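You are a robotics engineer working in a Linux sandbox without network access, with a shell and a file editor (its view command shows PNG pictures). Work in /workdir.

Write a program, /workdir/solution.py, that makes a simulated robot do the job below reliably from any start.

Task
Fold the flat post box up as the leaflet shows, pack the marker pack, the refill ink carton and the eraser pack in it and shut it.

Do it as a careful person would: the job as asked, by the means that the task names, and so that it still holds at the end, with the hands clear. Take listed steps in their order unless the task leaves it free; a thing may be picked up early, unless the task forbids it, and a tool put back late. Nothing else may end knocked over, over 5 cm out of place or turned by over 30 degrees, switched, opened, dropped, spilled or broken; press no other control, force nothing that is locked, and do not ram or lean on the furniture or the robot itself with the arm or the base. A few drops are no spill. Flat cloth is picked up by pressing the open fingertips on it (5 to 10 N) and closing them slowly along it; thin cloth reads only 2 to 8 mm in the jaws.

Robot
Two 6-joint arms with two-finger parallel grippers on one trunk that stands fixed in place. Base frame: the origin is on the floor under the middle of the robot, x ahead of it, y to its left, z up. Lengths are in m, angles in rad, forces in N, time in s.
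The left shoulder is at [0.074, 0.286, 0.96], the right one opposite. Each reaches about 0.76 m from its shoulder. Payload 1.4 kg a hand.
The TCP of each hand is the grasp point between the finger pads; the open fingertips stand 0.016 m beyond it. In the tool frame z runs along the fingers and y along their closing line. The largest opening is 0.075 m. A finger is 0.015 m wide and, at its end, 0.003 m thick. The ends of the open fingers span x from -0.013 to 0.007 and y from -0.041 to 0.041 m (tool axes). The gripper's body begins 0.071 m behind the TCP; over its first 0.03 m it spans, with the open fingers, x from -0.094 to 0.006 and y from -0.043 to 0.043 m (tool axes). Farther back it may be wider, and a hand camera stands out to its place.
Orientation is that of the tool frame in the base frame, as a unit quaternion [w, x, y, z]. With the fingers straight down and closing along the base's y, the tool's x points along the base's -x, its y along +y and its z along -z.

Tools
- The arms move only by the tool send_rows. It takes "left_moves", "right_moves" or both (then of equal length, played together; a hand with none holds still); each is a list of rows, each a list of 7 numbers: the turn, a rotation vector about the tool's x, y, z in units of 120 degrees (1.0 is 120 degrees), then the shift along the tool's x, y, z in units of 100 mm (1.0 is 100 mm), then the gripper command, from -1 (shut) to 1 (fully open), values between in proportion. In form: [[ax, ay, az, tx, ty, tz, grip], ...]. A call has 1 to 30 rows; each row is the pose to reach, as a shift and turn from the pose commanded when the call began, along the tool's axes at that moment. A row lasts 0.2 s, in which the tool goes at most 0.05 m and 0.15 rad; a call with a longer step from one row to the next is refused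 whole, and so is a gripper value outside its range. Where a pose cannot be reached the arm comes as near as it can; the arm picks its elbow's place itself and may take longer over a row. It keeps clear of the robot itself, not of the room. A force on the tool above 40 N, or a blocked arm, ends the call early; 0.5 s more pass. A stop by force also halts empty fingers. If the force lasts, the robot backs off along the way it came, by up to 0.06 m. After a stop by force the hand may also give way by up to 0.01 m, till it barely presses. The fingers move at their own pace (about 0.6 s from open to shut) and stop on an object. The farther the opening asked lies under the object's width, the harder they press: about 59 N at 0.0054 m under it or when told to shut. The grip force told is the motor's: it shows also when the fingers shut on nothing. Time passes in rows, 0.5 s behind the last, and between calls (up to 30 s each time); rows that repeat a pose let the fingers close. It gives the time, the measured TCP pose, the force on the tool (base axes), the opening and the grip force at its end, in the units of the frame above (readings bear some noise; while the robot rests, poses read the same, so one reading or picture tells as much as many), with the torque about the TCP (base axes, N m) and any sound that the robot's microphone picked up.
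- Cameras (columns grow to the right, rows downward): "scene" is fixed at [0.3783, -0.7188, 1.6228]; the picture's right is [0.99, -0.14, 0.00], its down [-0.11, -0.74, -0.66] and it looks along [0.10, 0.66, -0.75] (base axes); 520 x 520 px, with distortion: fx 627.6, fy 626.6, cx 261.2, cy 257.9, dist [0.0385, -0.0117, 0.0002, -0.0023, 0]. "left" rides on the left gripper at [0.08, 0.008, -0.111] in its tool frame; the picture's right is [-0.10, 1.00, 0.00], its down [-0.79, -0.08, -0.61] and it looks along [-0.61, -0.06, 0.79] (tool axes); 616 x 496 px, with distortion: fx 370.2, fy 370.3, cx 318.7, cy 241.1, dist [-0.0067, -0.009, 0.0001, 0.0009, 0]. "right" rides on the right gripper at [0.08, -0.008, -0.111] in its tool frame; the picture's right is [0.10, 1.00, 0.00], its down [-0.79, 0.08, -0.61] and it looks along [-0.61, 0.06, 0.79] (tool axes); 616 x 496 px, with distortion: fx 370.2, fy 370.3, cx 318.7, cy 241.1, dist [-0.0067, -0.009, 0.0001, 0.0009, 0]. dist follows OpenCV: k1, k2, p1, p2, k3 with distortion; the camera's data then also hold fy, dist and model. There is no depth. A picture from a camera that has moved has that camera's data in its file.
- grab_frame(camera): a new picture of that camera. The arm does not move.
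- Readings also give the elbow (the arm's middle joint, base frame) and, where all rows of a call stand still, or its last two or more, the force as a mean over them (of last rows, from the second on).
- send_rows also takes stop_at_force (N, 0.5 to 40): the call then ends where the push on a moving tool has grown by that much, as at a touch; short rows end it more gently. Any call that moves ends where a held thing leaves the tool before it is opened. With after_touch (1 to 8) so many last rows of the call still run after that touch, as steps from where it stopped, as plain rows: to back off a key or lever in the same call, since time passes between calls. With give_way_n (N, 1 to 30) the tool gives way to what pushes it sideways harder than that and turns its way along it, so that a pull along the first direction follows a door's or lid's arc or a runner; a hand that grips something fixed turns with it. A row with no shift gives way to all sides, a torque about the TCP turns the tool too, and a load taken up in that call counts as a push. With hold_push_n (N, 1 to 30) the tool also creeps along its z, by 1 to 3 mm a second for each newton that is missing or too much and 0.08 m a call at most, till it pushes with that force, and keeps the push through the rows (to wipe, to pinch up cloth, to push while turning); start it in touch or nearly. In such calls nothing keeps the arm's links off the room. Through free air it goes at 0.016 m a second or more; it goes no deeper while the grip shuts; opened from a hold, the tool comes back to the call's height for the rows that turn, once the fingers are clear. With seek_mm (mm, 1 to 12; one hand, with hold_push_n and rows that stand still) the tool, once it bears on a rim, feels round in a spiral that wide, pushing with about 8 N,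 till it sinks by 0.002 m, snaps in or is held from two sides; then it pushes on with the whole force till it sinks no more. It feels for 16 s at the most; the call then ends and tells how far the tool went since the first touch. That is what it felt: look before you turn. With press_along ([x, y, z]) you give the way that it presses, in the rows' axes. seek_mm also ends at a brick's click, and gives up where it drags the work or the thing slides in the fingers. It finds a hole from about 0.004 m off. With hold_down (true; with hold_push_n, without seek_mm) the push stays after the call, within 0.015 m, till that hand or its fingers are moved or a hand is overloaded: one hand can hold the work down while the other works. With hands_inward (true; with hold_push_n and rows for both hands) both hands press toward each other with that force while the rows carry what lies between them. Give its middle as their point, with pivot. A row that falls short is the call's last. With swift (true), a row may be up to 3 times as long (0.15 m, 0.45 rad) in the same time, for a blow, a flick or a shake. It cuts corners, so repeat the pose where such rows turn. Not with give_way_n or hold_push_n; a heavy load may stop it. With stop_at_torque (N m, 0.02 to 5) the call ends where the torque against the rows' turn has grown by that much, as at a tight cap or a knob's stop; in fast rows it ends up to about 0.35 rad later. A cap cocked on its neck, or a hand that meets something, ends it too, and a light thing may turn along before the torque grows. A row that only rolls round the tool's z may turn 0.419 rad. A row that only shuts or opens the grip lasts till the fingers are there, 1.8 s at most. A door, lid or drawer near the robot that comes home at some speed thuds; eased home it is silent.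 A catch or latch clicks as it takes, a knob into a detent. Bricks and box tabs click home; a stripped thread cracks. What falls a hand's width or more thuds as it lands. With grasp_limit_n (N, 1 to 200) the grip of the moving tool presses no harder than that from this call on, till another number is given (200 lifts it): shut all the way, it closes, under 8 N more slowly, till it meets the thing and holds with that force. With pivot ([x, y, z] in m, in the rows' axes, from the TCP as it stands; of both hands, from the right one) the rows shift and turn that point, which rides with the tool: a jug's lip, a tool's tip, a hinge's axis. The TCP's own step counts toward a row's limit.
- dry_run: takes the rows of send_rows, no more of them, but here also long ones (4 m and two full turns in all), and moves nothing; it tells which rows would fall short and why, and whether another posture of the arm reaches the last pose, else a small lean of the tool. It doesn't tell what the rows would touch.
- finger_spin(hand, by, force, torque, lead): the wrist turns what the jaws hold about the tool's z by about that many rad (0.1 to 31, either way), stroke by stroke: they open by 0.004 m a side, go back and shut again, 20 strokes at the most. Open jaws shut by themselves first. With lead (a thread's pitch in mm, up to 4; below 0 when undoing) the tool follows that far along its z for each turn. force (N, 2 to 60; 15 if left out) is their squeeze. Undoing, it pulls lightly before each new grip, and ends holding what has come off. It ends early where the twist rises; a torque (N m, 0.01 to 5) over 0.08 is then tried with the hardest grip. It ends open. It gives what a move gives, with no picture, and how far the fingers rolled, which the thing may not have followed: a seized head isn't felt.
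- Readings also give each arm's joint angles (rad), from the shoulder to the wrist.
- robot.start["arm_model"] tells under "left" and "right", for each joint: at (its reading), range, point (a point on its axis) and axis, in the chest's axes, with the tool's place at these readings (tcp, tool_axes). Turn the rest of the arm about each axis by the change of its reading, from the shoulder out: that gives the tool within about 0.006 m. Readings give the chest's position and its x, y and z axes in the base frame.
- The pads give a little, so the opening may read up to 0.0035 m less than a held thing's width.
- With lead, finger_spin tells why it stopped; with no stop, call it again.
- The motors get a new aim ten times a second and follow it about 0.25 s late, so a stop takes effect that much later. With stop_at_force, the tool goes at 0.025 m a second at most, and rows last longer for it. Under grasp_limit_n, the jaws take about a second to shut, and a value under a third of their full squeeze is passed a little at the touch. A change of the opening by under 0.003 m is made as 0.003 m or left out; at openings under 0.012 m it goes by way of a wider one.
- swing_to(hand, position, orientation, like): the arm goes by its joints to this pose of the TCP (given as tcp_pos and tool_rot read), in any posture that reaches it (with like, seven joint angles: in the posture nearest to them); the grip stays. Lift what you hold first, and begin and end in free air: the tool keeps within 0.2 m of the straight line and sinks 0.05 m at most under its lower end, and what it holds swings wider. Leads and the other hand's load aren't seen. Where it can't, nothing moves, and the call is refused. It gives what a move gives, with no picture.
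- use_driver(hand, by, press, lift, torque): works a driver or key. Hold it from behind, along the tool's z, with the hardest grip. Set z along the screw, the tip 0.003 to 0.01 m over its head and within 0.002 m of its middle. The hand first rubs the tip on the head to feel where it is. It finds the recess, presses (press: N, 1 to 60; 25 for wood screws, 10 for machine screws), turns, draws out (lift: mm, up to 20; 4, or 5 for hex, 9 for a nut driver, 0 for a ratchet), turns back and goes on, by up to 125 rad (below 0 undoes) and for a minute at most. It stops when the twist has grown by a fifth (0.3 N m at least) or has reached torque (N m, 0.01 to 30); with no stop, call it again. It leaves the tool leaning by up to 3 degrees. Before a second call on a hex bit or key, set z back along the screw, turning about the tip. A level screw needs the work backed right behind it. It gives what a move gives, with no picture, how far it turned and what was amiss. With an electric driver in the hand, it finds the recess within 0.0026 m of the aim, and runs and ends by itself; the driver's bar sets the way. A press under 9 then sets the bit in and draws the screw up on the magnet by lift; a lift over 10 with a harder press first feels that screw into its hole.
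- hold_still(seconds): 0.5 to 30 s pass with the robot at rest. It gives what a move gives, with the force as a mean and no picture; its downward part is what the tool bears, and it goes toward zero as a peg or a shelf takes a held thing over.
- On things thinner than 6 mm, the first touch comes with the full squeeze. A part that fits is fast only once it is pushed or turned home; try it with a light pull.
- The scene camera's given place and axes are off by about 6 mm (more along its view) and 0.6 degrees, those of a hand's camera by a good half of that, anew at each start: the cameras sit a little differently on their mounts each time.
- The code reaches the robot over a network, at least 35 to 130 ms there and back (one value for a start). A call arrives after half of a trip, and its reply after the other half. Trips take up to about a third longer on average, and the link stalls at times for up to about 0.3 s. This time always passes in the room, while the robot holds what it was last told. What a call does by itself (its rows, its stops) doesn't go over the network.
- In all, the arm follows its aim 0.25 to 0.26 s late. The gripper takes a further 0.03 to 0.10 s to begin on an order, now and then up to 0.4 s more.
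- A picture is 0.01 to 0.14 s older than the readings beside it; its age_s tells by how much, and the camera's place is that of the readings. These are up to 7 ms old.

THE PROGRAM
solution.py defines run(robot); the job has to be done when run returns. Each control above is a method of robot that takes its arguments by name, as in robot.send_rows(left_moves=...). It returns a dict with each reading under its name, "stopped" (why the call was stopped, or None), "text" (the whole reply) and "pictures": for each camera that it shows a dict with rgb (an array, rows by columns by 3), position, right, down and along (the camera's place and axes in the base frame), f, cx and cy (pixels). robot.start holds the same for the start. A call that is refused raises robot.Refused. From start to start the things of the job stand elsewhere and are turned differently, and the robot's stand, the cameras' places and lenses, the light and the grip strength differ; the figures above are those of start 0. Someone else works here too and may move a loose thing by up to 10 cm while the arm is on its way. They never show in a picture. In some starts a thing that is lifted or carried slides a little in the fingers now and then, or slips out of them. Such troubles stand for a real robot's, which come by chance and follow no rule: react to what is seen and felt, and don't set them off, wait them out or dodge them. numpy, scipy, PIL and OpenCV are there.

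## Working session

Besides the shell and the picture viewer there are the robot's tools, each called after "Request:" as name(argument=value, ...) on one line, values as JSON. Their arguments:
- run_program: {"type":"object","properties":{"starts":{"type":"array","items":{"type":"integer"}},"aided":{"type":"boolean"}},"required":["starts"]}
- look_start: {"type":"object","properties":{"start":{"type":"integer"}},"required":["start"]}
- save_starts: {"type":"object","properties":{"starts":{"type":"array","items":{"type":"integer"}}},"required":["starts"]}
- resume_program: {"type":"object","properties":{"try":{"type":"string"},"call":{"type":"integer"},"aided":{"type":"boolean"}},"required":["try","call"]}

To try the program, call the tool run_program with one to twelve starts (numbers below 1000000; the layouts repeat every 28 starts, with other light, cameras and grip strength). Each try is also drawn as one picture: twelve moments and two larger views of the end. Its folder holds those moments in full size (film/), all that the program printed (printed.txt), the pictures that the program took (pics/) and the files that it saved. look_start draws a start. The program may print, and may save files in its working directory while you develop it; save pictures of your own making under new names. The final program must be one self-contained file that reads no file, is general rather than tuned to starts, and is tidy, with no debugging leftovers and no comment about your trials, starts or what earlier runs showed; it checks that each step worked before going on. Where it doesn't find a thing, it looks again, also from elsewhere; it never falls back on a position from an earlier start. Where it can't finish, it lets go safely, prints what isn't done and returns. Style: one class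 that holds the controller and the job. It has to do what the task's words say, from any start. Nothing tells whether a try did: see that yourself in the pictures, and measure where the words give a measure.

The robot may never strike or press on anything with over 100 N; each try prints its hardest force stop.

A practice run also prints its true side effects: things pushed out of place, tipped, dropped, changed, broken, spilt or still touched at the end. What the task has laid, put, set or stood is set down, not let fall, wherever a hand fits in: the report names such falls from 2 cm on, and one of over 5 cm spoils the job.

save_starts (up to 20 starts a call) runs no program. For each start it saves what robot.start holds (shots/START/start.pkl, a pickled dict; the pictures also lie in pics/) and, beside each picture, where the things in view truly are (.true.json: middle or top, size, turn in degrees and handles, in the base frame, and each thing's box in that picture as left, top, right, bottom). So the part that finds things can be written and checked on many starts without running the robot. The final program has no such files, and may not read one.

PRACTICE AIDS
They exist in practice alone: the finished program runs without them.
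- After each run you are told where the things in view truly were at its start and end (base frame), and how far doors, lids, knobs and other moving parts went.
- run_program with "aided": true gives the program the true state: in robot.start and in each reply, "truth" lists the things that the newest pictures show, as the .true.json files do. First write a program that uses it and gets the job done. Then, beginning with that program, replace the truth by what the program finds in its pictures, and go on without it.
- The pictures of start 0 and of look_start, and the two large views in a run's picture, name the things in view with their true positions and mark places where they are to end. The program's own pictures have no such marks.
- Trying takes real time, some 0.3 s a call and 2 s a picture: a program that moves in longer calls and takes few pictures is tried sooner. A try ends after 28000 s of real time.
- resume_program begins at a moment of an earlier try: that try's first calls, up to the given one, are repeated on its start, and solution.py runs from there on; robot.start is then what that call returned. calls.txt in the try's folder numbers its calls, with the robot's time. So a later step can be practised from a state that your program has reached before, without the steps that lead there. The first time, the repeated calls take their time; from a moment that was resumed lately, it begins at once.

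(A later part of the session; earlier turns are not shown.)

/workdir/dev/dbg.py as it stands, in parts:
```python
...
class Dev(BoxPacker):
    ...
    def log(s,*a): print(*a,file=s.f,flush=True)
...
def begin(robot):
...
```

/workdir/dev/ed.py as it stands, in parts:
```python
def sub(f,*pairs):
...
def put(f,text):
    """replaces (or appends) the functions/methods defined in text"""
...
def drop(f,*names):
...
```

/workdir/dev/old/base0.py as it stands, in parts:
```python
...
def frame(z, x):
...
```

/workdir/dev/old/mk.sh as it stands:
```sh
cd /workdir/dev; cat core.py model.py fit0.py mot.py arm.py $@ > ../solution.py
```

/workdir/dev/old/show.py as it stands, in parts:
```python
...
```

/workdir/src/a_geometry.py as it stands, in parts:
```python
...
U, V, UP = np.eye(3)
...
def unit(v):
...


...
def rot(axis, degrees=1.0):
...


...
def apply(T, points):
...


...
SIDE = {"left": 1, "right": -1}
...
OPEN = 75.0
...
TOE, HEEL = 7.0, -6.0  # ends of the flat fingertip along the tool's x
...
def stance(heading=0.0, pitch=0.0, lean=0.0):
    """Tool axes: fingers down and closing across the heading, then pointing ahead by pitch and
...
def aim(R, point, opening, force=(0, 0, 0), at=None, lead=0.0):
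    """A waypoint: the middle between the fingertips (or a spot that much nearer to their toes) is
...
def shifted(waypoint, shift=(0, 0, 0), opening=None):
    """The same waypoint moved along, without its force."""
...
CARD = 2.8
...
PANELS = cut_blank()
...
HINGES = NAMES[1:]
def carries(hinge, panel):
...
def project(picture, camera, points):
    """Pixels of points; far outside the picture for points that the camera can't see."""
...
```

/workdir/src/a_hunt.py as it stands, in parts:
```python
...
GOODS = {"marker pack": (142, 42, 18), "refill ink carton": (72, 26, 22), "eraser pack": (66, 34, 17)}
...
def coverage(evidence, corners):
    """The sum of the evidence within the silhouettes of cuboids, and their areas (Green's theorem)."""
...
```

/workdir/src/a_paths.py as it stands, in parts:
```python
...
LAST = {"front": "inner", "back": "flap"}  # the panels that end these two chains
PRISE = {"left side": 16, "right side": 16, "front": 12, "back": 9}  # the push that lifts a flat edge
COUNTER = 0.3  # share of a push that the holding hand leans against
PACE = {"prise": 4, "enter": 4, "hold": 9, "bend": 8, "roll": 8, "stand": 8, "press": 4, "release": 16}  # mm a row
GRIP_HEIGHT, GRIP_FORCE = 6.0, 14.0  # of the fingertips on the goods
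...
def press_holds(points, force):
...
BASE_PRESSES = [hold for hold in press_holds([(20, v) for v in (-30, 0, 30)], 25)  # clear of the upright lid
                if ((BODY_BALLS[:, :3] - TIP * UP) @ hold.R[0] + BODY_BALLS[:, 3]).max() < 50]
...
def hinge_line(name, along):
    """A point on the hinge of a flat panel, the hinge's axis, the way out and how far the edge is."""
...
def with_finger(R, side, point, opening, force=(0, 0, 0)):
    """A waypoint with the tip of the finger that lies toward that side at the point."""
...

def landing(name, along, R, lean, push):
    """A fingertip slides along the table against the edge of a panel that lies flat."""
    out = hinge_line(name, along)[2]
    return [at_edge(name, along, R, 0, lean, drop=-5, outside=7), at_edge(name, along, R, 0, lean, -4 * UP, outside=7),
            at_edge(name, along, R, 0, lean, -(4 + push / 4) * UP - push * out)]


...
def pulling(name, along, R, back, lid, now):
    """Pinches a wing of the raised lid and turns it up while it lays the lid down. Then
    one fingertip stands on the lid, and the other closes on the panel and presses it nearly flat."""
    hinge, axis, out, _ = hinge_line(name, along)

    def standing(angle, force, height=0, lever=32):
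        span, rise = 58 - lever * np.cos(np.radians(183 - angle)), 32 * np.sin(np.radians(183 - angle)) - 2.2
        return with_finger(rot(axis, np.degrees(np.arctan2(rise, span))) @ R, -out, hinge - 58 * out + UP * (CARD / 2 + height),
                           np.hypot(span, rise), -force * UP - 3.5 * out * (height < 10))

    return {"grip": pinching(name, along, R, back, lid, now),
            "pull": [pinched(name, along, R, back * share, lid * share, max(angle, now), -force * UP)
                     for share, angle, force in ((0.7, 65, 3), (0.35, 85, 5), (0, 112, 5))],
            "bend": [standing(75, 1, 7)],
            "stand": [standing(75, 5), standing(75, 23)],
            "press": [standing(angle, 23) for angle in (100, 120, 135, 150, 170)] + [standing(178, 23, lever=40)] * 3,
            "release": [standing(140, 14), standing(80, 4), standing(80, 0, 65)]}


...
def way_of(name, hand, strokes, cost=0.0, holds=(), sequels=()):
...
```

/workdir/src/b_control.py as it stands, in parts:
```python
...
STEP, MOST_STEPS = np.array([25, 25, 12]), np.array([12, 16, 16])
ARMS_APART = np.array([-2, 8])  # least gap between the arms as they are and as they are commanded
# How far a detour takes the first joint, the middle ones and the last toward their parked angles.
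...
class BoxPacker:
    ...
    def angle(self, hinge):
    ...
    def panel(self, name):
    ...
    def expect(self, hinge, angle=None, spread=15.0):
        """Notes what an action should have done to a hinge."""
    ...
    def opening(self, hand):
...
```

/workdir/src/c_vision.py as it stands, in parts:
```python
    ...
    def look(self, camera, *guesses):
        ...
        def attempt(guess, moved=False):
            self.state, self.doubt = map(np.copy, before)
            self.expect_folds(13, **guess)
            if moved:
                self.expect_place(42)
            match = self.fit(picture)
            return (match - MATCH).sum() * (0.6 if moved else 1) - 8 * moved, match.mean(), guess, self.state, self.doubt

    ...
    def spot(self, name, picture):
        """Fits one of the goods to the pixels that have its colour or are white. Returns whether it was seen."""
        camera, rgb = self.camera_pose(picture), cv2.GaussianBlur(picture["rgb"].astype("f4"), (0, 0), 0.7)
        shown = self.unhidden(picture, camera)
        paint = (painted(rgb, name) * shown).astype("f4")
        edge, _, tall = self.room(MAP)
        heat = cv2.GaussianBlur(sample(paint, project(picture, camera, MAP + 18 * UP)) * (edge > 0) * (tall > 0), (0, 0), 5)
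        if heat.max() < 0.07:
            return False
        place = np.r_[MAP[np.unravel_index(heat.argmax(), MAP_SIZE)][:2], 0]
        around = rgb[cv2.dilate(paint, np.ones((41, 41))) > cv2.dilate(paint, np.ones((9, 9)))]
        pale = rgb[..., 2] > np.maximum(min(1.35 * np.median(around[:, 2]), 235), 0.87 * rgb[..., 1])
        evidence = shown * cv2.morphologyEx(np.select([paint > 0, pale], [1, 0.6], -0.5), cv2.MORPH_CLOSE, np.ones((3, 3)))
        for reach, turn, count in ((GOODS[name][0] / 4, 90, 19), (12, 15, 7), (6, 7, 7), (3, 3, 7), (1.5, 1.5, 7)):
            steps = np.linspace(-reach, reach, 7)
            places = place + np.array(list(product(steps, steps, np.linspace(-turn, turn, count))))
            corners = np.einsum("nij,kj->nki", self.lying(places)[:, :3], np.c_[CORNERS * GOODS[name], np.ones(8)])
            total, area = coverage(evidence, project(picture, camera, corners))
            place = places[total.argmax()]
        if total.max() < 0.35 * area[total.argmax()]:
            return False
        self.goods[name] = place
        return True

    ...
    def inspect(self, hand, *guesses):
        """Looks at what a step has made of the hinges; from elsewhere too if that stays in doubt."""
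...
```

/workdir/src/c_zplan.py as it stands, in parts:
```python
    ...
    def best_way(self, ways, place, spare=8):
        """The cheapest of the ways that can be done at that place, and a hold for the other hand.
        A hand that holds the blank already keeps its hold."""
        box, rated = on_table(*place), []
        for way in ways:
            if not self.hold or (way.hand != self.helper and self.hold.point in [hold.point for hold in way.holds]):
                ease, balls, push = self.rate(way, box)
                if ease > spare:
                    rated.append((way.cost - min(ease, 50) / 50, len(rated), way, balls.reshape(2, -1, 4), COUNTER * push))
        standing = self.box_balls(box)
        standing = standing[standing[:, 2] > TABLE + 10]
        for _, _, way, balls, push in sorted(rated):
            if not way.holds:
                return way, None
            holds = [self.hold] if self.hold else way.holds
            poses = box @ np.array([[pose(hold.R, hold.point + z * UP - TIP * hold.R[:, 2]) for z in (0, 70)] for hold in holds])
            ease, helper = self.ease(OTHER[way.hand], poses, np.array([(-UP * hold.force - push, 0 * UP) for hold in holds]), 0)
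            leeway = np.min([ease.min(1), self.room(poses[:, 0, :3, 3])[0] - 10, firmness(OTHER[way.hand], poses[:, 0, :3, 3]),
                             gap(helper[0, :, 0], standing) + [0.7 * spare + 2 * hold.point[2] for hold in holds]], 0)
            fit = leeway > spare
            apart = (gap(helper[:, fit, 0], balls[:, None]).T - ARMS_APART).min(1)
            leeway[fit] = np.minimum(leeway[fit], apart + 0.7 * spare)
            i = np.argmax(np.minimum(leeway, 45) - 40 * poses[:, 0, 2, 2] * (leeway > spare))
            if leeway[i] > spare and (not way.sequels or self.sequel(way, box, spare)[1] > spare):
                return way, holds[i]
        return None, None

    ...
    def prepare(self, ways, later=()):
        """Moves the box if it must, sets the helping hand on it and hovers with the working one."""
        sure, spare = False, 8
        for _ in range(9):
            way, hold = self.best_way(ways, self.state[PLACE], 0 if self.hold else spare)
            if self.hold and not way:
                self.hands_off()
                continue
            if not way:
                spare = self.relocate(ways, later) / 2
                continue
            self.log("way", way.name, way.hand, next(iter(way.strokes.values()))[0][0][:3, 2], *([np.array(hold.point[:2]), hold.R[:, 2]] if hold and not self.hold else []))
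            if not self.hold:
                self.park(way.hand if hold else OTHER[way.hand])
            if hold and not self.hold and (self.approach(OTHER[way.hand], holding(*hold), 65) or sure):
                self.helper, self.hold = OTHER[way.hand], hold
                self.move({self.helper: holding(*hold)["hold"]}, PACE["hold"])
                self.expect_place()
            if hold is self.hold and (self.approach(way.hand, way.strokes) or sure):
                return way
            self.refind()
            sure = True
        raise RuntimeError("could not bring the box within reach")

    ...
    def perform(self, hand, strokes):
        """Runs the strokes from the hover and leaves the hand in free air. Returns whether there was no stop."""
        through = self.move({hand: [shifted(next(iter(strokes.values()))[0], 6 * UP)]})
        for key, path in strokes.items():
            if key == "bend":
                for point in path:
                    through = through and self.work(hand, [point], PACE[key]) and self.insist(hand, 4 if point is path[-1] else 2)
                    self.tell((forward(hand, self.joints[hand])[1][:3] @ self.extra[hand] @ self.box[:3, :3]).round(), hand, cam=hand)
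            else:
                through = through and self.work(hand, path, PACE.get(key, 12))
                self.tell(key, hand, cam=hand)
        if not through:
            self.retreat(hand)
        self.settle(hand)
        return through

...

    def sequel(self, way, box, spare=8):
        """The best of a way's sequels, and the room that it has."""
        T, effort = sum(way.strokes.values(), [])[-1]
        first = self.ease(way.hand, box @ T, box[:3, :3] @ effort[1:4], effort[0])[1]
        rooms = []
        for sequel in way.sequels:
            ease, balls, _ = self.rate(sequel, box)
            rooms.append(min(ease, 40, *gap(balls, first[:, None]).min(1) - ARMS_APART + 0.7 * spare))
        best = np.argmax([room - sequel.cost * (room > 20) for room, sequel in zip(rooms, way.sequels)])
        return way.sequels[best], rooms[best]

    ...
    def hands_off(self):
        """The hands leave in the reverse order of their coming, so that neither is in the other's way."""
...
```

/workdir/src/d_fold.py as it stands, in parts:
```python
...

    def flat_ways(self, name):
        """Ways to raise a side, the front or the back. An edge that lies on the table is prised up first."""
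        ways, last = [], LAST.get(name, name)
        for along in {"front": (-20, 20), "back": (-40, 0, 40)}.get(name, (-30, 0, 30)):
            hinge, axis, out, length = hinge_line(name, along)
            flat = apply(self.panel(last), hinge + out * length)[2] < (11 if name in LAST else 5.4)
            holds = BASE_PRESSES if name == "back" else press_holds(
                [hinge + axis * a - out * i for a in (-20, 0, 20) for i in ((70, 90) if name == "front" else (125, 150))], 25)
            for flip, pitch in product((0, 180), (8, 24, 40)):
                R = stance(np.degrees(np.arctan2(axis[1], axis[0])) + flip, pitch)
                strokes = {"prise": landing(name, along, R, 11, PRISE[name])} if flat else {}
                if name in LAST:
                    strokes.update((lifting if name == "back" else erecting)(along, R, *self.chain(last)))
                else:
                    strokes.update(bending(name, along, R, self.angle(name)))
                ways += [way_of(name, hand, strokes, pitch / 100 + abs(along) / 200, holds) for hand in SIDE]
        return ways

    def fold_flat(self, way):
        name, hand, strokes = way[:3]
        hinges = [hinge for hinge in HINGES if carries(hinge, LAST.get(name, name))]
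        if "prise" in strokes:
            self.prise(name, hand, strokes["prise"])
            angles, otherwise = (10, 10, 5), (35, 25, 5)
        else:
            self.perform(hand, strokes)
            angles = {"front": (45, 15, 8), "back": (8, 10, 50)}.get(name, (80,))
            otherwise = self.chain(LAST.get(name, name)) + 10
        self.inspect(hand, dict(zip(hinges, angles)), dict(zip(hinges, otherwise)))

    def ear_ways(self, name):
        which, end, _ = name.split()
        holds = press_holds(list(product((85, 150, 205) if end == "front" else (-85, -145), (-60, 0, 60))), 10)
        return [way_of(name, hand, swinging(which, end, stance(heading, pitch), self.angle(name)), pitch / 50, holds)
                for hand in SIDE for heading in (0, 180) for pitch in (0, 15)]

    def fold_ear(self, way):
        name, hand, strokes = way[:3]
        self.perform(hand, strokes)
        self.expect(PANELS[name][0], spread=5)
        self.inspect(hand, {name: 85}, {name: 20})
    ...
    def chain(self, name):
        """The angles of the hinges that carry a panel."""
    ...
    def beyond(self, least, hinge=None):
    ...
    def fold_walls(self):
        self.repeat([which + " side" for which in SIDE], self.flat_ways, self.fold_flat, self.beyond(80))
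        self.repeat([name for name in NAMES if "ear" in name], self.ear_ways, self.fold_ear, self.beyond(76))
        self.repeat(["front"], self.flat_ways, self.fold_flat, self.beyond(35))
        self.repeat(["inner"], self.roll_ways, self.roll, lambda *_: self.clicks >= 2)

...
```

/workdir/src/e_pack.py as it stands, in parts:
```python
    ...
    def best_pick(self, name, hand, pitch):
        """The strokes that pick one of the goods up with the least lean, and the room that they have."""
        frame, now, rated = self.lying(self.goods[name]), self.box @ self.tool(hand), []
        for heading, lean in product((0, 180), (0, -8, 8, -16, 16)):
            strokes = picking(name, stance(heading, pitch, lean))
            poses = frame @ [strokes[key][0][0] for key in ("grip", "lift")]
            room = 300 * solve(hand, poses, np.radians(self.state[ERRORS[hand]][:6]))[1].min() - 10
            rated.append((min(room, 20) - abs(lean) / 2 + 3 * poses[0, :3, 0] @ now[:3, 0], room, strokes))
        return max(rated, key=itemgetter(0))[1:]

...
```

```bash
cd /workdir && cat dev/dbg.py dev/mk.sh dev/mock.py dev/mockall.sh dev/lg.py dev/lg.sh dev/ed.py; sh dev/lg.sh 073 | head -50
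```

```text
import pickle, copy, glob, time
np.set_printoptions(precision=1, suppress=True, linewidth=200)
TN={'inner wall':'inner','wall top':'top','front wall':'front','back wall':'back','left lid wing':'left wing','right lid wing':'right wing','lid flap':'flap'}
SH=lambda n:''.join(w[0] for w in n.split()) if ' ' in n else n
def true_state(truth):
    T={TN.get(t['name'][14:],t['name'][14:]):t for t in truth if t['name'].startswith('flat post box')}; ang={k:t['now'] for k,t in T.items() if k in HINGES}
    if '' not in T: return None,ang
    b=T['']; PP=panel_poses([ang.get(h,0) for h in HINGES]); A=[[0,0,1.4]]; Q=[np.array(b['centre'])*1000]
    for k in ang:
        if 'ear' not in k and 'wing' not in k and all(h in ang for h in HINGES if carries(h,k)): A.append(apply(PP[NAMES.index(k)],PANELS[k][1])); Q.append(np.array(T[k]['pivot'])*1000)
    A,Q=np.array(A),np.array(Q); a,q=A-A.mean(0),Q-Q.mean(0); y=np.radians(b['yaw']+90)
    yaw=np.degrees(np.arctan2((a[:,0]*q[:,1]-a[:,1]*q[:,0]).sum()+3000*np.sin(y),(a[:,:2]*q[:,:2]).sum()+3000*np.cos(y))); p=Q.mean(0)-rot(UP,yaw)@A.mean(0); ang['tilt']=b['tilt']
    return np.array([p[0],p[1],yaw]),ang
class Tap:
    """counts calls, keeps the truth"""
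    def __init__(s,robot,b): s.r=robot; s.b=b; s.start=robot.start; s.Refused=getattr(robot,'Refused',KeyError)
    def __getattr__(s,k):
        def f(**a):
            r=getattr(s.r,k)(**a); s.b.n+=1; s.b.took(r)
            ex=[l[:110] for l in r.get('text','').split('\n') if l and (not l.startswith(('left','right','chest','time:')) or 'reach' in l) and 'stops so far' not in l]
            if r.get('stopped') and not ex: ex=[str(r['stopped'])[:100]]
            if k_ok(k) and ex: s.b.log('  ##',s.b.n,ex)
            return r
        k_ok=lambda k:k!='grab_frame'
        return f
class Dev(BoxPacker):
    wordy=False; clicks=0; told={}; cheat=False; quiet=False
    def __init__(s,robot):
        s.n=0; s.tp=None; s.ta={}; s.truth=None; s.f=open('log.txt','w'); s.rec=open('rec.pkl','wb'); s.sf=open('state.pkl','wb'); st=robot.start
        if st['time']>0.5:
            s.robot=Tap(robot,s); s.reading=st
            for f in sorted(glob.glob('/workdir/runs/*/state.pkl'))[::-1]:
                S=[x for x in loadall(f) if 'q' in x and abs(x['time']-st['time'])<8 and max(np.abs(s.read_joints(h)-x['q'][h]).max() for h in SIDE)<.006]
                if S: x=min(S[::-1],key=lambda x:round(abs(x['time']-st['time']),1)); s.__dict__.update(x['vars']); s.n=len([l for l in open(f[:-9]+'calls.txt') if float(l.split()[1])<=st['time']+.01]) if 'pictures' in st else s.n; s.log('resumed',f[14:-10],s.n); s.upgrade(); break
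            else: raise Exception('NO STATE')
        else: BoxPacker.__init__(s,Tap(robot,s))
        s.took(st)
    def upgrade(s):
        if 'extra' not in s.__dict__: s.extra={h:np.zeros(6) for h in SIDE}
        if s.hold is None: s.helper=None
        elif isinstance(s.hold[0],str): s.helper,s.hold=s.hold[0],Hold((*s.hold[1],CARD),s.hold[2],20,0)
    def vars(s): return {k:v for k,v in s.__dict__.items() if k not in('robot','reading','f','rec','sf','truth','picture')}
    def mark(s): pickle.dump(dict(time=s.reading['time'],q={h:s.read_joints(h) for h in SIDE},vars=s.vars()),s.sf); s.sf.flush()
    def log(s,*a): print(*a,file=s.f,flush=True)
    def took(s,r):
        if r.get('truth'):
            s.truth=r['truth']; p,a=true_state(r['truth']); s.ta.update(a); s.fresh=a
            if p is not None: s.tp=p
    def play(s,tracks):
        r=BoxPacker.play(s,tracks); s.mark(); return r
    def grab(s,camera):
        p=BoxPacker.grab(s,camera); q=dict(p); q['rgb']=cv2.imencode('.png',p['rgb'])[1]
        pickle.dump(dict(n=s.n,pic=q,truth=s.truth,vars=s.vars(),reading={k:v for k,v in s.reading.items() if k not in('pictures','arm_model','truth')}),s.rec); s.rec.flush(); return p
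    def spot(s,k,p):
        ok=BoxPacker.spot(s,k,p); t=[t for t in s.truth or [] if t['name']==k]; o=[]
        if t:
            P=np.r_[np.array(t[0]['centre'][:2])*1000,t[0]['yaw']]; q=apply(inv(on_table(*s.tp)),np.array(t[0]['centre'])*1000)
            if ok: e=s.goods[k]-P; e[2]=wrap(2*e[2])/2; o=[e.round()]
            if np.abs(q).max()<120: o+=['in',q.round(),round(wrap(2*(P[2]-s.tp[2]-90))/2),t[0].get('tilt')]
        s.log(s.n,'spot',k[:6],p['camera'][0],*([] if ok else ['FAILED']),*o); return ok
    def refind(s,*g): s.log(s.n,'REFIND'); BoxPacker.refind(s,*g)
    def look(s,camera,*g):
        sd0=np.sqrt(np.diag(s.doubt))[FOLDS]+[9*bool(g and h in g[0]) for h in HINGES]; s.match=0; ok=BoxPacker.look(s,camera,*g); p=s.picture; sd=np.sqrt(np.diag(s.doubt))[FOLDS]; fr=getattr(s,'fresh',{})
        e=s.state[PLACE]-s.tp if s.tp is not None else s.state[PLACE].copy(); e[2]=wrap(e[2])
        txt=' '.join('%s=%.0f%s%s'%(SH(h),s.angle(h),'?' if d>4 else '','(%.0f)'%fr[h] if h in fr else '') for h,d0,d in zip(HINGES,sd0,sd) if d0>4 or abs(s.angle(h)-fr.get(h,s.angle(h)))>5)
        if not s.quiet or not ok or txt or np.abs(e).max()>5 or s.match<.6: s.log(s.n,'look',p['camera'][0],'%.2f'%s.match,'' if ok else 'FAILED',e.round(),txt)
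        if s.cheat:
            for h in HINGES:
                if h in fr and abs(s.angle(h)-fr[h])>4: s.expect(h,fr[h],1)
            if np.abs(e).max()>4: s.expect_place(1,s.tp)
        s.mark(); return ok
    def tell(s,tag='',*hands,cam='scene'):
        if not isinstance(tag,str) and not s.wordy: return
        if cam: s.grab(cam)
        o=[]
        for h in hands: o+=[h[0],apply(inv(on_table(*s.tp))@s.box@s.tool(h),[0,0,TIP]),'F',(np.array(s.reading[h+'_force'])@s.box[:3,:3]).round().astype(int),'w%.0f/%.0fN'%(s.opening(h),s.reading[h+'_grip_force'])]
        s.log(s.n,tag,*o,s.tp.round(),' '.join('%s=%.0f'%(SH(k),v) for k,v in s.ta.items() if abs(v-s.told.get(k,0))>1.5)); s.told=dict(s.ta)
def loadall(f):
    out=[]; f=open(f,'rb')
    while 1:
        try: out.append(pickle.load(f))
        except Exception: return out
def begin(robot):
    b=Dev(robot); b.quiet=True
    global print
    print=lambda *a,**k: builtins.print(*a,**k) if k else b.log(*a)
    return b
def stage(b,names,ways,do):
    names=list(names)
    while names:
        W=[ways(n) for n in names]; name,hand,st=b.prepare(sum(W,[]),W); b.log(b.n,'==',name); do(name,hand,st); names.remove(name)
def steps(b,h,tag,path,cam='scene',each=False):
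    for p in ([[w] for w in path] if each else [path]): b.move({h:p}); b.tell(tag,h,cam=cam)
import builtins, traceback
Hold.__module__='builtins'; builtins.Hold=Hold
cd /workdir; cat src/*.py dev/dbg.py dev/$1 dev/tail.py > solution.py
"""mock.py start | mock.py run call : kinematic stand-in; catches crashes, long rows and reach problems offline"""
import sys,os,json,pickle,glob
exec(compile(open('/workdir/solution.py').read(),'solution.py','exec'))
class Mock:
    class Refused(Exception): pass
    def __init__(s,n):
        s.start=pickle.load(open(f'/workdir/shots/{n%28}/start.pkl','rb')); s.start['truth']=list({t['name']:t for c in ERRORS for t in json.load(open(f'/workdir/shots/{n%28}/pics/000_{c}.true.json'))['things']}.values())
        s.T={h:forward(h,np.delete(s.start[h+'_joint angles'],2))[0] for h in SIDE}; s.g={h:.075 for h in SIDE}; s.n=0; s.rows=0
    def state(s):
        r={k:v for k,v in s.start.items() if k not in('arm_model','truth','pictures')}; s.n+=1; r['stopped']=None; r['text']=''; r['heard']='click'*2*any(abs(g-.013)<1e-4 for g in s.g.values())
        for h in SIDE: r[h+'_gripper_width']=s.g[h]; r[h+'_joint angles']=list(np.insert(solve(h,s.T[h])[0],2,0))
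        return r
    def send_rows(s,**k):
        s.lim=k.get('grasp_limit_n',getattr(s,'lim',200))
        for h in SIDE:
            T0=s.T[h]; bad=None
            for row in k.get(h+'_moves',[]):
                T=T0@pose(rot(row[:3],120),np.array(row[3:6])*100); D=inv(s.T[h])@T
                if np.linalg.norm(D[:3,3])>50 or np.linalg.norm(turn_of(D))>8.59: raise s.Refused('long row')
                if solve(h,T)[1]<0.01: bad=solve(h,T)[0].round(2).tolist()
                s.T[h]=T; s.g[h]=max((row[6]+1)*.0375,.008)
            if bad: print('call',s.n+1,h,'at limit',bad)
        s.rows+=max(len(k.get(h+'_moves',[])) for h in SIDE)
        g=gap(*[arm_balls(h,s.T[h],s.g[h]*1000)[1] for h in SIDE])
        if g<15: print('call',s.n+1,'arms gap',round(g))
        return s.state()
    def hold_still(s,seconds): return s.state()
def mock_survey(b):
    p=dict(b.reading['pictures']['scene'],camera='scene'); P=[(p,b.unhidden(p,b.camera_pose(p)))]; H=[dict(b.reading['pictures'][h],camera=h,joints=b.read_joints(h),opening=75) for h in SIDE]
    b.expect_place(1,b.tp); b.map_table(*b.top_view(P+[(p,b.unhidden(p,b.camera_pose(p))) for p in H]),b.top_view(P)[1])
    m=[t for t in b.truth if t['name'] in('marker pack','eraser pack')]; c=np.array([t['centre'][:2] for t in m])*1000; d=c[1]-c[0]
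    if np.hypot(*b.tray[:2]-c.mean(0))>40:
        b.tray=np.r_[c.mean(0),np.degrees(np.arctan2(d[1],d[0]))]; t=distance_from(stamp([rectangle(*TRAY)],b.tray)>0); tall=distance_from((b.ground[...,2]==0)&(t>60)); b.ground[...,1:]=np.dstack([np.minimum(t,tall),tall]); b.log('mock tray')
def mock_spot(b,k,p):
    t=[t for t in b.truth if t['name']==k][0]; b.goods[k]=np.r_[np.array(t['centre'][:2])*1000,t['yaw']]; return True
Dev.survey=mock_survey; Dev.spot=mock_spot; Dev.holds=Dev.inside=lambda *a:True
def mock_look(b,camera,*g):
    if g: b.expect_folds(0,**g[0])
    b.doubt[:17]=0; b.doubt[:,:17]=0
    for h in HINGES:
        if b.angle(h)==25: b.expect(h,35,0)
    return True
Dev.look=mock_look; Dev.grab=lambda *a:None; Dev.tell=lambda *a,**k:None; Dev.mark=lambda s:pickle.dumps({k:v for k,v in s.vars().items() if k!='ground'}); Dev.calibrate=lambda *a:None
if __name__=='__main__':
    d='/tmp/mock/'+sys.argv[1]; os.makedirs(d,exist_ok=True); os.chdir(d)
    if len(sys.argv)>2:
        f=glob.glob('/workdir/runs/%s*/state.pkl'%sys.argv[1])[0]; m=Mock(int(f.split('start')[1].split('/')[0])); S=[x for x in loadall(f) if x['vars']['n']<=int(sys.argv[2])][-1]
        m.T={h:forward(h,S['q'][h])[0] for h in SIDE}; m.start=dict(m.state(),time=S['time'],truth=m.start['truth']); m.n=S['vars']['n']
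    else: m=Mock(int(sys.argv[1]))
    run(m); builtins.print(open('log.txt').read()[-1500:],'mock ok',m.n,'calls',m.rows/5,'s')
cd /workdir; export OMP_NUM_THREADS=1 OPENBLAS_NUM_THREADS=1
echo ${@:-$(seq 0 27)} | tr ' ' '\n' | xargs -P2 -I{} sh -c 'python dev/mock.py {} > /tmp/mock/{}.out 2>&1'
for n in ${@:-$(seq 0 27)}; do echo -n "$n: c$(grep -c carry /tmp/mock/$n/log.txt) $(grep -E 'Stopped|CRASH|Error' /tmp/mock/$n.out | cut -c1-250 | sed 's/Not done.*//') $(grep -c 'at limit' /tmp/mock/$n.out | sed 's/^0$//')| "; done
"""lg.py RUN [from [to]] : condensed log"""
import sys,glob,re
for f in sorted(glob.glob('/workdir/runs/%s/log.txt'%sys.argv[1].replace(':','_start'))):
    a,z=[*map(int,sys.argv[2:]),9999][:2] if sys.argv[2:] else (0,9999); n=0; out='\n### '+f.split('/')[-2]; said=set()
    for l in open(f):
        l=re.sub(r'\[ ','[',re.sub(r' +',' ',l.strip())); l=re.sub(r'\. ?\]',']',l); l=l.replace('. ',' ').replace('-0 ','0 ')
        m=re.match(r'(?:## )?(\d+) ',l); n=int(m[1]) if m else n
        if not a<=n<=z: continue
        if ' look ' in l:
            head,_,rest=l.partition(']'); bad=[]
            for x in rest.split():
                k=re.match(r'(\w+)=(-?\d+)\??(?:\((-?\d+)\))?',x)
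                if k[3] and abs(int(k[2])-int(k[3]))>5 and (k[1],int(k[3])//4) not in said: bad.append(x); said.add((k[1],int(k[3])//4))
            e=max(abs(float(v)) for v in head.split('[')[1].split())
            if bad or 'FAIL' in l or e>14: out+=' <'+head.replace(' look','')+'] '+' '.join(bad)+'>'
        elif l.startswith('way'): out+='\n'+re.sub(r' (l|r)(eft|ight) \[',r' \1[',l[4:]).replace('0.','.')
        elif '==' in l: out+=' @%d'%n
        elif l.startswith('##'): out+=' #'+re.sub(r'hand out of reach, approached as far as the arm can: row \d+ \(row \d+: the |stopped in row \d+ |; the comm.*|; sh.*|\[\'|\'\]','',l[2:])
        elif ' F [' in l:
            l=re.sub(r' F \[[^\]]*\]','',l); l=re.sub(r'(\d)\.\d',r'\1',l); l=re.sub(r' \[\d{3} [^\]]*\]','',l)
            if re.match(r'\d+ (grip|enter|swing|release|pull|stand|raise|turn) ',l): l=re.sub(r' [lr] \[.*?\]','',l) if 'grip' in l else re.sub(r' [lr] \[.*N','',l)
            out+=' |'+l.split(' ',1)[1]
        else: out+=('\n' if l[0] in 'cSCT' else ' ')+l
    print(out)
# lg.sh RUN : log of a run
cd /workdir; cat $(ls -d runs/$1* | tail -1)/log.txt | sed -E 's/np.float64//g; s/ +/ /g; s/\[ /[/g; s/\. / /g; s/\.\]/]/g'
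def sub(f,*pairs):
    f='/workdir/'+f; s=open(f).read()
    for a,b in zip(pairs[::2],pairs[1::2]):
        assert a in s,(f,a); s=s.replace(a,b)
    open(f,'w').write(s)
def put(f,text):
    """replaces (or appends) the functions/methods defined in text"""
    import re
    f='/workdir/'+f; s=open(f).read(); text=text.strip('\n')+'\n'; ind=re.match(' *',text).group()
    for part in re.split(r'(?m)^(?=%sdef )'%ind,text)[1:]:
        name=re.match(r' *def (\w+)',part).group(1); part=part.rstrip('\n')+'\n'; gap='\n' if ind else '\n\n'
        m=re.search(r'(?m)^%sdef %s\(.*\n(?:\n*%s .*\n)*'%(ind,name,ind),s)
        s=s[:m.start()]+part+s[m.end():] if m else s.rstrip('\n')+'\n'+gap+part+gap
    open(f,'w').write(s)
def drop(f,*names):
    import re
    f='/workdir/'+f; s=open(f).read()
    for name in names:
        m=re.search(r'(?m)^( *)def %s\(.*\n(?:\n*\1 .*\n)*\n*'%name,s); s=s[:m.start()]+s[m.end():]
    open(f,'w').write(s)
resumed 071_start1 19
TRY 12 12 28 11 8
22 push l [-12.2 116 6.3] F [1 7 2] w44/3N [455 177 61] 
24 rock l [-16.3 113.8 10.7] F [2 -1 -2] w44/2N [455 177 61] 
26 under l [-9.6 117 13.9] F [-3 7 14] w44/2N [455 178 61] 
28 rest l [-12 119.3 14.2] F [-4 4 14] w44/0N [455 178 61] 
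30 look l 0.83 [2 -1 0] ls=1(0)
TRY 12 12 28 11 12
33 push l [-13.1 117.5 4.7] F [-1 9 6] w44/2N [457 179 61] 
35 rock l [-19.7 115 9.8] F [1 1 3] w44/3N [457 179 61] 
37 under l [-11 118.7 13.2] F [-2 9 18] w44/2N [457 179 61] 
39 rest l [-12.6 120.1 13.3] F [-5 5 17] w44/0N [457 179 61] 
41 look l 0.83 [1 -1 1] ls=0(0)
TRY 16 12 28 11 12
44 push l [-13.2 116.6 5.2] F [-1 12 3] w45/3N [458 180 61] 
46 rock l [-15.7 114.8 10 ] F [2 1 2] w45/3N [458 180 61] ls=7
48 under l [-8.4 116.3 13.9] F [-1 7 16] w44/3N [459 181 61] ls=6
50 rest l [-10.7 118.1 14 ] F [-5 3 15] w44/0N [459 181 61] ls=6
52 look l 0.83 [1 -1 0] ls=0(1)
TRY 14 20 28 6 10
55 push l [-17.5 117.3 3.4] F [2 5 1] w45/3N [459 181 61] 
57 rock l [-19.4 116.7 8.4] F [1 1 0] w44/4N [459 181 61] ls=8
59 under l [-9.4 118.2 13.8] F [0 7 14] w44/2N [460 182 61] ls=3
61 rest l [-11.6 119.3 14.1] F [-4 4 16] w44/0N [460 182 61] ls=4
63 look l 0.83 [1 -1 1] ls=1(1)
TRY 14 5 28 11 10
66 push l [-9.8 115.5 5.5] F [0 11 4] w44/3N [461 183 61] 
68 rock l [-12.5 114.3 10.1] F [4 0 0] w44/3N [461 183 61] ls=6
70 under l [-7 117.6 14.1] F [0 7 11] w44/3N [461 183 61] ls=6
72 rest l [-9.8 119.2 13.9] F [-3 2 12] w44/0N [461 183 61] ls=6
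74 look l 0.83 [1 -1 0] ls=0(1)
TRY 14 12 20 11 10
77 push l [-14.1 117.6 5.2] F [-1 11 1] w45/3N [462 183 61] 
79 rock l [-14.8 116.3 9.2] F [3 1 -2] w44/2N [462 183 61] ls=5
81 under l [-8.4 118 13.5] F [1 11 10] w44/2N [462 183 61] ls=5
83 rest l [-10.5 119.7 12.9] F [-2 2 14] w44/0N [462 184 61] ls=5
85 look l 0.83 [0 -1 1] ls=1(1)
```

```bash
cd /workdir && cp -r src bak/src7 && python dev/lg.py 071:5 0 260 | cut -c1-900
```

```text
### 071_start5
left side l[.1 -.2 -1] [-20 -33.5] [0 .5 -.9] @19 |16/10:0 20/13:-1 22/14:-1 24/17:0 23/16:1 23/16:4 23/16:10 23/16:17 23/13:30 25/0:45 l [-13 -3 51] w44/0N ls=51
left side l[.1 -.2 -1] @36 |enter |release lfe=-10 ls=83 lbe=-10 <61 l 0.75 [-8 4 1] lfe=0(-10) lbe=-0(-10)>
right side r[.4 .2 -.9] [-20 33.5] [.4 -.3 -.9] @72 |16/8:0 22/10:1 26/11:3 29/14:12 29/0:96 r [-33 -0 106] w44/0N
right side r[.4 .2 -.9] @84 # 90 (right hand): the arm was blocked (hand on something outside) |16/7:0 22/11:2 26/12:4 28/13:4 29/0:11 r [-4 -124 21] w44/0N
right side r[.4 .2 -.9] @96 |16/7:0 23/10:3 26/13:4 29/14:6 29/14:14 29/0:98 r [-34 0 108] w44/0N
right side r[.4 .2 -.9] @109 |16/8:0 22/10:1 26/12:3 29/13:5 29/13:14 29/0:88 r [-30 -8 97] w44/0N rs=34
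right side r[.4 .2 -.9] @122 |enter # 149 right arm would meet the other arm |release rfe=-28 rs=146 rbe=-27 <152 r 0.68 [-10 8 -0] rs=77(84) rfe=-0(-9) rbe=-0(-9)>
right front ear r[-.2 .1 -1] [150 60] [.4 -.5 -.8] <161 r 0.61 [-8 15 1] > @162 |grip w2/60N rfe=26 rs=91 rbe=-9 # 166 right arm would meet the other arm; s |swing rfe=61 |release # 169 right arm would meet the other arm
right front ear r[-.1 .2 -1] # 171 right arm would meet the other arm # 173 right arm would meet the other arm @173 |grip w2/60N rfe=54 rs=88 back=1 |swing front=2 rfe=156 rs=86 back=-8 lid=6 # 179 right arm would meet the other arm; s |release rfe=84 back=-1 tilt=0 lid=0 # 181 right arm would meet the other arm # 183 right arm would meet the other arm
carry to [391 137 89] left 16 0
left back ear l[0 0 -1] [-85 -60] [.5 0 -.9] @200 |grip l w2/60N ls=90 lbe=25 |swing lbe=161 |release ls=83 lbe=85
right back ear l[0 0 -1] @212 |grip l w2/60N rs=89 rbe=27 |swing rbe=162 |release rs=85 rbe=86
carry to [389 188 206] left 16 1
left front ear l[0 0 -1] [85 0] [-.4 -.3 -.9] @242 |grip w2/60N lfe=26 ls=89 |swing lfe=155 |release lfe=84 ls=84 back=0 tilt=0
carry to [365 240 254] left 16 0
```

```bash
cd /workdir && cat > /tmp/e.py <<'EOF'
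import sys; sys.path.insert(0,'/workdir/dev')
from ed import *
drop('src/a_paths.py','at_edge')
sub('src/a_paths.py','def landing(','def prising(')
put('src/a_paths.py','''
def prising(name, along, R):
    """A finger's heel bears against the edge of a flat panel. As the finger rocks onto its toe it
    takes the edge up, and then it swivels under it."""
    hinge, axis, out, length = hinge_line(name, along)

    def at(pitch, swivel, lean, inside, push, height=0):
        Q = rot(UP, swivel * np.sign(np.cross(R[:, 0], out)[2])) @ rot(axis, -lean) @ R @ rot(V, -pitch)
        heel = hinge * [1, 1, 0] + out * (length - inside) + UP * (height + max(0, (HEEL - TOE) * Q[2, 0]))
        return aim(Q, heel - 22 * Q[:, 1] * np.sign(Q[:, 1] @ out), 44, -push * PRISE[name] * out - 10 * UP * (height == 0), heel, HEEL)

    return [at(0, 8, 11, -8, 0, 5), at(0, 8, 11, -8, 0), at(0, 8, 11, 0, 1), at(0, 8, 11, 0, 1), at(26, 8, 11, 0, 1),
            at(26, -10, 24, 3, 1)]

def bending(name, along, R, now):
    """A finger's pad lifts the edge of a side, gets behind it and bends it so far over that it
    springs back to upright."""
    hinge, axis, out, length = hinge_line(name, along)

    def at(angle, force=(0, 0, 0), drop=0.0, outside=0.0):
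        point = hinge + rot(axis, angle) @ (out * length - UP * CARD / 2) - drop * rot(axis, max(angle, 80)) @ out
        return with_finger(rot(axis, -np.interp(angle, (20, 90), (22, 0))) @ R, out, point + out * outside,
                           np.interp(angle, (30, 90), (44, 34)), force)

    def behind(angle, force=5.0):
        way = rot(axis, angle) @ (UP - out * np.interp(angle, (15, 30, 90), (2, 1.2, 0.15)))
        return at(angle, way * force, np.interp(angle, (30, 65, 95, 130), (15 if now > 20 else 7, 15, 15, 12)))

    enter = {"enter": [at(now, drop=-5, outside=14), at(now, drop=15, outside=14), at(now, drop=15)]} if now > 20 else {}
    return {**enter, "bend": [behind(angle) for angle in (17, 32, 50, 70, 90, 110, 128, 145, 158) if angle > now + 4],
            "release": [behind(133, 2.5), behind(108, 1), at(78, drop=10, outside=4), shifted(at(78, outside=4), 40 * UP)]}

def picking(name, R):
    """Takes one of the goods across its width, in its own frame."""
    def at(z, opening):
        return aim(R, (GRIP_HEIGHT + z + abs(R[2, 1]) * wide / 2.5) * UP, opening)

    wide, nod = GOODS[name][1] + 22, min(-np.degrees(R[2, 0]), 28)
    return {"view": [aim(R @ rot(V, nod), unit(R[:, 0] * U) * (25 + 2.4 * nod) + 80 * UP, OPEN)],
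            "reach": [at(42, OPEN), at(26, wide), at(0, wide)], "grip": [at(0, 0)] * 3, "lift": [at(95, 0)]}
''')
sub('src/a_paths.py','standing(75, 23)','standing(75, 20)','standing(angle, 23)','standing(angle, 20)','standing(178, 23,','standing(178, 20,','"prise": 4,','"prise": 5,')
drop('src/d_fold.py','prise')
put('src/d_fold.py','''
    def flat_ways(self, name):
        """Ways to raise a side, the front or the back. An edge that lies on the table is prised up first."""
        ways, last = [], LAST.get(name, name)
        for along in {"front": (-20, 20), "back": (-40, 0, 40)}.get(name, (-30, 0, 30)):
            hinge, axis, out, length = hinge_line(name, along)
            flat = apply(self.panel(last), hinge + out * length)[2] < 14 if name in LAST else self.angle(name) <= 20
            holds = BASE_PRESSES if name == "back" else press_holds(
                [hinge + axis * a - out * i for a in (-20, 0, 20) for i in ((70, 90) if name == "front" else (125, 150))], 25)
            for heading, pitch in product(np.degrees(np.arctan2(axis[1], axis[0])) + [0, 180], (8, 24, 40)):
                strokes = {"prise": prising(name, along, stance(heading))} if flat else {}
                if name in LAST:
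                    strokes.update((lifting if name == "back" else erecting)(along, stance(heading, pitch), *self.chain(last)))
                    strokes["grip"] = strokes["grip"][int(flat):]
                else:
                    strokes.update(bending(name, along, stance(heading, pitch), self.angle(name)))
                ways += [way_of(name, hand, strokes, abs(pitch - 20) / 100 + abs(along) / 200, holds) for hand in SIDE]
        return ways

    def fold(self, way, hinges, *outcomes):
        """Does a step and looks which outcome it had; the first one is the wanted one."""
        through = self.perform(way.hand, way.strokes)
        self.inspect(way.hand, *(dict(zip(hinges, angles)) for angles in outcomes[::1 if through else -1]))
        if not through:
            self.hands_off()

    def fold_side(self, way):
        ears = [name for name in HINGES if PANELS[name][0] == way.name]
        self.fold(way, [*ears, way.name], (-8, -8, 80), (0, 0, 20))

    def fold_end(self, way):
        hinges = [hinge for hinge in HINGES if carries(hinge, LAST[way.name])]
        self.fold(way, hinges, (45, 15, 8) if way.name == "front" else (8, 10, 50), (20, 25, 10), (3, 3, 3))

    def fold_ear(self, way):
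        self.expect(PANELS[way.name][0], spread=5)
        self.fold(way, [PANELS[way.name][0], way.name], (85, 85), (85, 35), (85, -15))

    def fold_wing(self, way):
        self.fold(way, ["back", "lid", way.name], (8, 12, 88), (8, 12, 25))

    def repeat(self, names, ways_for, act, done):
        """Works on these things till each is done. Each further try prefers another way and is judged more leniently."""
        tried = {name: [] for name in names}
        while todo := [name for name in names if not done(name, 2 * max(len(tried[name]) - 1, 0))]:
            if max(len(tried[name]) for name in todo) >= 7:
                raise RuntimeError("failed with the " + " and the ".join(todo))
            options = [[way._replace(cost=way.cost + tried[name].count(i) / 2) for i, way in enumerate(ways_for(name))]
                       for name in todo]
            way = self.prepare(sum(options, []), options if len(todo) > 1 else ())
            tried[way.name] += [i for ways in options for i, option in enumerate(ways) if option is way]
            self.log(self.n, "==", way.name)
            act(way)
''')
drop('src/d_fold.py','fold_flat')
sub('src/d_fold.py','''        self.expect(PANELS[way.name][0], spread=5)
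''','','self.flat_ways, self.fold_flat, self.beyond(80)','self.flat_ways, self.fold_side, self.beyond(80)','self.fold_flat','self.fold_end')
sub('src/c_zplan.py','''PACE.get(key, 12))
''','''PACE.get(key, 12)) and (key != "grip" or self.opening(hand) > 0.8)
''','apart + 0.7 * spare','apart',' - ARMS_APART + 0.7 * spare',' - ARMS_APART','0 if self.hold else spare','spare','self.sequel(way, box, spare)','self.sequel(way, box)','def sequel(self, way, box, spare=8)','def sequel(self, way, box)')
sub('src/b_control.py','np.array([-2, 8])','np.array([-8, 9])')
sub('src/c_vision.py','''* (0.6 if moved else 1) - 8 * moved,''','''* (0.6 if moved else 1) - 8 * moved - 1.5 * (guess in guesses[1:]),''',
'''        if total.max() < 0.35 * area[total.argmax()]:
''','''        visible, area = coverage(shown, project(picture, camera, corners[[total.argmax()]]))
        if total.max() < 0.3 * max(visible[0], area[0] / 2):
''','total, area = coverage(evidence, project(picture, camera, corners))','total, _ = coverage(evidence, project(picture, camera, corners))')
sub('src/e_pack.py','for key in ("grip", "lift")','for key in ("grip", "lift", "view")')
EOF
python /tmp/e.py; sh dev/mk.sh x.py; time sh dev/mockall.sh
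```

```text
0: c5  | 1: c6  | 2: c7  | 3: c6  | 4: c8  | 5: c8  | 6: c7  | 7: c9  | 8: c9  1| 9: c7  | 10: c7  | 11: c7  | 12: c5  | 13: c7  | 14: c10  | 15: c8  | 16: c7  | 17: c8  | 18: c8  | 19: c6  | 20: c8  | 21: c8  | 22: c8  | 23: c9  | 24: c8  | 25: c8  | 26: c12  | 27: c7  | 
real	7m10.704s
user	13m11.767s
sys	0m37.979s
```

Request:
resume_program(try="071_start5", call=479, aided=true)

```text
start 5: the program ran to its end; ended at 919 s after 2 calls; force stops 1, the hardest at 40 N; side effects: none; picture: runs/074_start5/film.png
truly, at the start (base frame, m): flat post box middle [0.427, 0.128, 0.741], turned -108.0 degrees; marker pack middle [0.42, -0.138, 0.758], turned -13.0 degrees; flat post box inside top [0.429, 0.128, 0.743], turned -108.0 degrees; refill ink carton middle [0.378, -0.215, 0.76], turned -20.0 degrees; eraser pack middle [0.386, -0.3, 0.757], turned -8.0 degrees; flat post box front wall middle [0.346, 0.155, 0.741], turned to -0.0 degrees (shut 90.0, open 0.0); flat post box wall top middle [0.32, 0.163, 0.741], turned to -0.0 degrees (shut 90.0, open 0.0); flat post box inner wall middle [0.294, 0.171, 0.741], turned to -0.0 degrees (shut 90.0, open 0.0); flat post box right front ear middle [0.309, 0.045, 0.741], turned to -0.0 degrees (shut 90.0, open 0.0); flat post box right side middle [0.392, 0.018, 0.741], turned to 0.0 degrees (shut 90.0, open 0.0); flat post box left front ear middle [0.379, 0.265, 0.741], turned to -0.0 degrees (shut 90.0, open 0.0); goods work board middle [0.398, -0.22, 0.744], turned -15.0 degrees; flat post box left side middle [0.463, 0.238, 0.741], turned to 0.0 degrees (shut 90.0, open 0.0); flat post box back wall middle [0.509, 0.102, 0.741], turned to -0.0 degrees (shut 90.0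, open 0.0); flat post box right back ear middle [0.473, -0.008, 0.741], turned to 0.0 degrees (shut 90.0, open 0.0); flat post box left back ear middle [0.544, 0.212, 0.741], turned to 0.0 degrees (shut 90.0, open 0.0)
truly, at the end (base frame, m): flat post box middle [0.565, 0.086, 0.741], turned 46.0 degrees; marker pack middle [0.42, -0.138, 0.758], turned -13.0 degrees; flat post box inside top [0.564, 0.088, 0.743], turned 46.0 degrees; refill ink carton middle [0.378, -0.215, 0.76], turned -20.0 degrees; eraser pack middle [0.386, -0.3, 0.757], turned -8.0 degrees; flat post box left side middle [0.502, 0.02, 0.766], turned to 89.5 degrees (shut 90.0, open 0.0); flat post box left front ear middle [0.564, 0.001, 0.766], turned to 89.6 degrees (shut 90.0, open 0.0); flat post box wall top middle [0.608, 0.046, 0.79], turned to 89.0 degrees (shut 90.0, open 0.0); flat post box left back ear middle [0.477, 0.081, 0.766], turned to 84.9 degrees (shut 90.0, open 0.0); flat post box inner wall middle [0.605, 0.049, 0.766], turned to 90.2 degrees (shut 90.0, open 0.0); flat post box front wall middle [0.61, 0.044, 0.766], turned to 89.4 degrees (shut 90.0, open 0.0); goods work board middle [0.398, -0.22, 0.744], turned -15.0 degrees; flat post box left lid wing middle [0.387, 0.137, 0.775], turned to 93.8 degrees (shut 90.0, open 0.0); flat post box right front ear middle [0.65, 0.091, 0.766], turned to 89.6 degrees (shut 90.0, open 0.0); flat post box back wall middle [0.503, 0.145, 0.744], turned to 4.9 degrees (shut 90.0, open 0.0); flat post box right back ear middle [0.566, 0.175, 0.766], turned to 85.6 degrees (shut 90.0, open 0.0)
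truly, parts that move: flat post box front wall turns from 90 (shut) to 0 (open) degrees: -0 at the start, -0 to 90.9 on the way, 89.4 at the end; flat post box wall top turns from 90 (shut) to 0 (open) degrees: -0 at the start, -0.5 to 98.3 on the way, 89 at the end; flat post box inner wall turns from 90 (shut) to 0 (open) degrees: -0 at the start, -8.4 to 111.1 on the way, 90.2 at the end; flat post box right front ear turns from 90 (shut) to 0 (open) degrees: -0 at the start, -27.5 to 156.2 on the way, 89.6 at the end; flat post box right side turns from 90 (shut) to 0 (open) degrees: 0 at the start, 0 to 146.3 on the way, 89.6 at the end; flat post box left front ear turns from 90 (shut) to 0 (open) degrees: -0 at the start, -27.9 to 154.7 on the way, 89.6 at the end; flat post box left side turns from 90 (shut) to 0 (open) degrees: 0 at the start, 0 to 146.6 on the way, 89.5 at the end; flat post box back wall turns from 90 (shut) to 0 (open) degrees: -0 at the start, -7.8 to 53.6 on the way, 4.9 at the end
```

```bash
cd /workdir && sh dev/lg.sh 074; python dev/lg.py 071:5 440 500 | cut -c1-700; tail -12 runs/071_start5/calls.txt | cut -c1-100; cat dev/show.py
```

```text
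resumed 071_start5 479
CRASH AttributeError("Can't get local object 'run.<locals>.<lambda>'") [('hands_off', 1477), ('let_go', 1379), ('move', 851), ('play', 1843), ('mark', 1836)]

### 071_start5 <441 l 0.78 [-12 4 1] inner=96(90)> @442 |grip l w2/60N rw=41 |pull l w2/60N rw=113 lid=10 # 453 (left hand): the force on the tool passed its limit at 40 N (the readings are from after the  |stand l w74/0N back=0 rw=72 lid=3 |press l w74/0N |release l w74/0N
right wing l[-.6 .3 -.7] @461 |grip l w2/60N back=5 rw=64 lid=8 |pull l w2/59N rw=114 lid=10 |stand l w73/0N back=0 rw=86 lid=0 |press l w22/17N rw=159 |release l w71/0N rw=86 lid=8 481 spot marker r [-8 -3 0]
marker pack l[0 -.6 -.8] @485 487 spot marker l FAILED 492 spot marker r [-6 2 1]
marker pack l[0 -.6 -.8] @496 498 spot marker l FAILED
533 1039.0 s send_rows
534 1045.0 s send_rows
535 1048.8 s send_rows
536 1048.9 s grab_frame
537 1052.8 s send_rows
538 1057.5 s send_rows
539 1057.6 s grab_frame
540 1058.9 s send_rows
541 1062.8 s send_rows
542 1062.9 s grab_frame
543 1065.2 s send_rows
544 1071.3 s send_rows
"""show.py run n [n ...] : tiles recorded pictures (n+ : with overlay before the fit) into v/a.png"""
exec(open('/workdir/dev/lib.py').read())
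def recs(run):
    run=sorted(glob.glob('/workdir/runs/%s*'%(run if run!='-' else '')))[-1]; return {r['n']:r for r in loadall(run+'/rec.pkl')}
def revive(r):
    b=BoxPacker.__new__(BoxPacker); b.__dict__.update(copy.deepcopy(r['vars'])); b.reading=r['reading']; return b,dict(r['pic'],rgb=cv2.imdecode(r['pic']['rgb'],1))
if __name__=='__main__' and sys.argv[0].endswith('show.py'):
    P=recs(sys.argv[1]); ims=[]
    if len(sys.argv)<3: print(*['%d%s'%(n,r['pic']['camera'][0]) for n,r in P.items()])
    for a in sys.argv[2:]:
        b,p=revive(P[int(a.rstrip('+f'))])
        if a[-1]=='f': b.fit(p)
        ims.append(overlay(b,p) if a[-1] in '+f' else p['rgb'])
    if ims: tile(ims,2 if len(ims)<5 else 3,(616,496) if len(ims)<3 else (462,372))
```

```bash
cd /workdir && cat > dev/x.py <<'EOF'
def run(robot):
    b=begin(robot)
    if b.n: Dev.survey=lambda s:0
    b.run()
EOF
sh dev/mk.sh x.py; cat dev/tail.py; python dev/mock.py 071_start5 479 | tail -20
```

```text
_run=run
def run(robot):
    try: _run(robot)
    except Exception as e:
        with open('log.txt','a') as f: print('CRASH',repr(e)[:300],[(t.name,t.lineno) for t in traceback.extract_tb(e.__traceback__)][-5:],file=f)
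resumed 071_start5 479
way marker pack left [ 0.  -0.6 -0.8]
484 == marker pack
CRASH AttributeError("'Dev' object has no attribute 'picture'") [('run', 1892), ('run', 1782), ('pack_goods', 1763), ('repeat', 1623), ('pack', 1756)]
 mock ok 494 calls 37.2 s
```

```bash
cd /workdir && sed -i 's/wordy=False; clicks=0;/wordy=False; picture=None; clicks=0;/' dev/dbg.py && sh dev/mk.sh x.py; python dev/mock.py 071_start5 479 | tail -20
```

```text
resumed 071_start5 479
way marker pack left [ 0.  -0.6 -0.8]
484 == marker pack
way refill ink carton right [ 0.  -0.6 -0.8]
497 == refill ink carton
carry to [379.  67. 101.] left 16 0 
way eraser pack right [ 0.  -0.4 -0.9]
515 == eraser pack
way lid left [-0.6 -0.  -0.8] [-55.5 -40. ] [ 0.6 -0.  -0.8]
529 == shut
call 543 arms gap 13
550 REFIND
The box is folded, packed and shut.
 mock ok 554 calls 160.8 s
```

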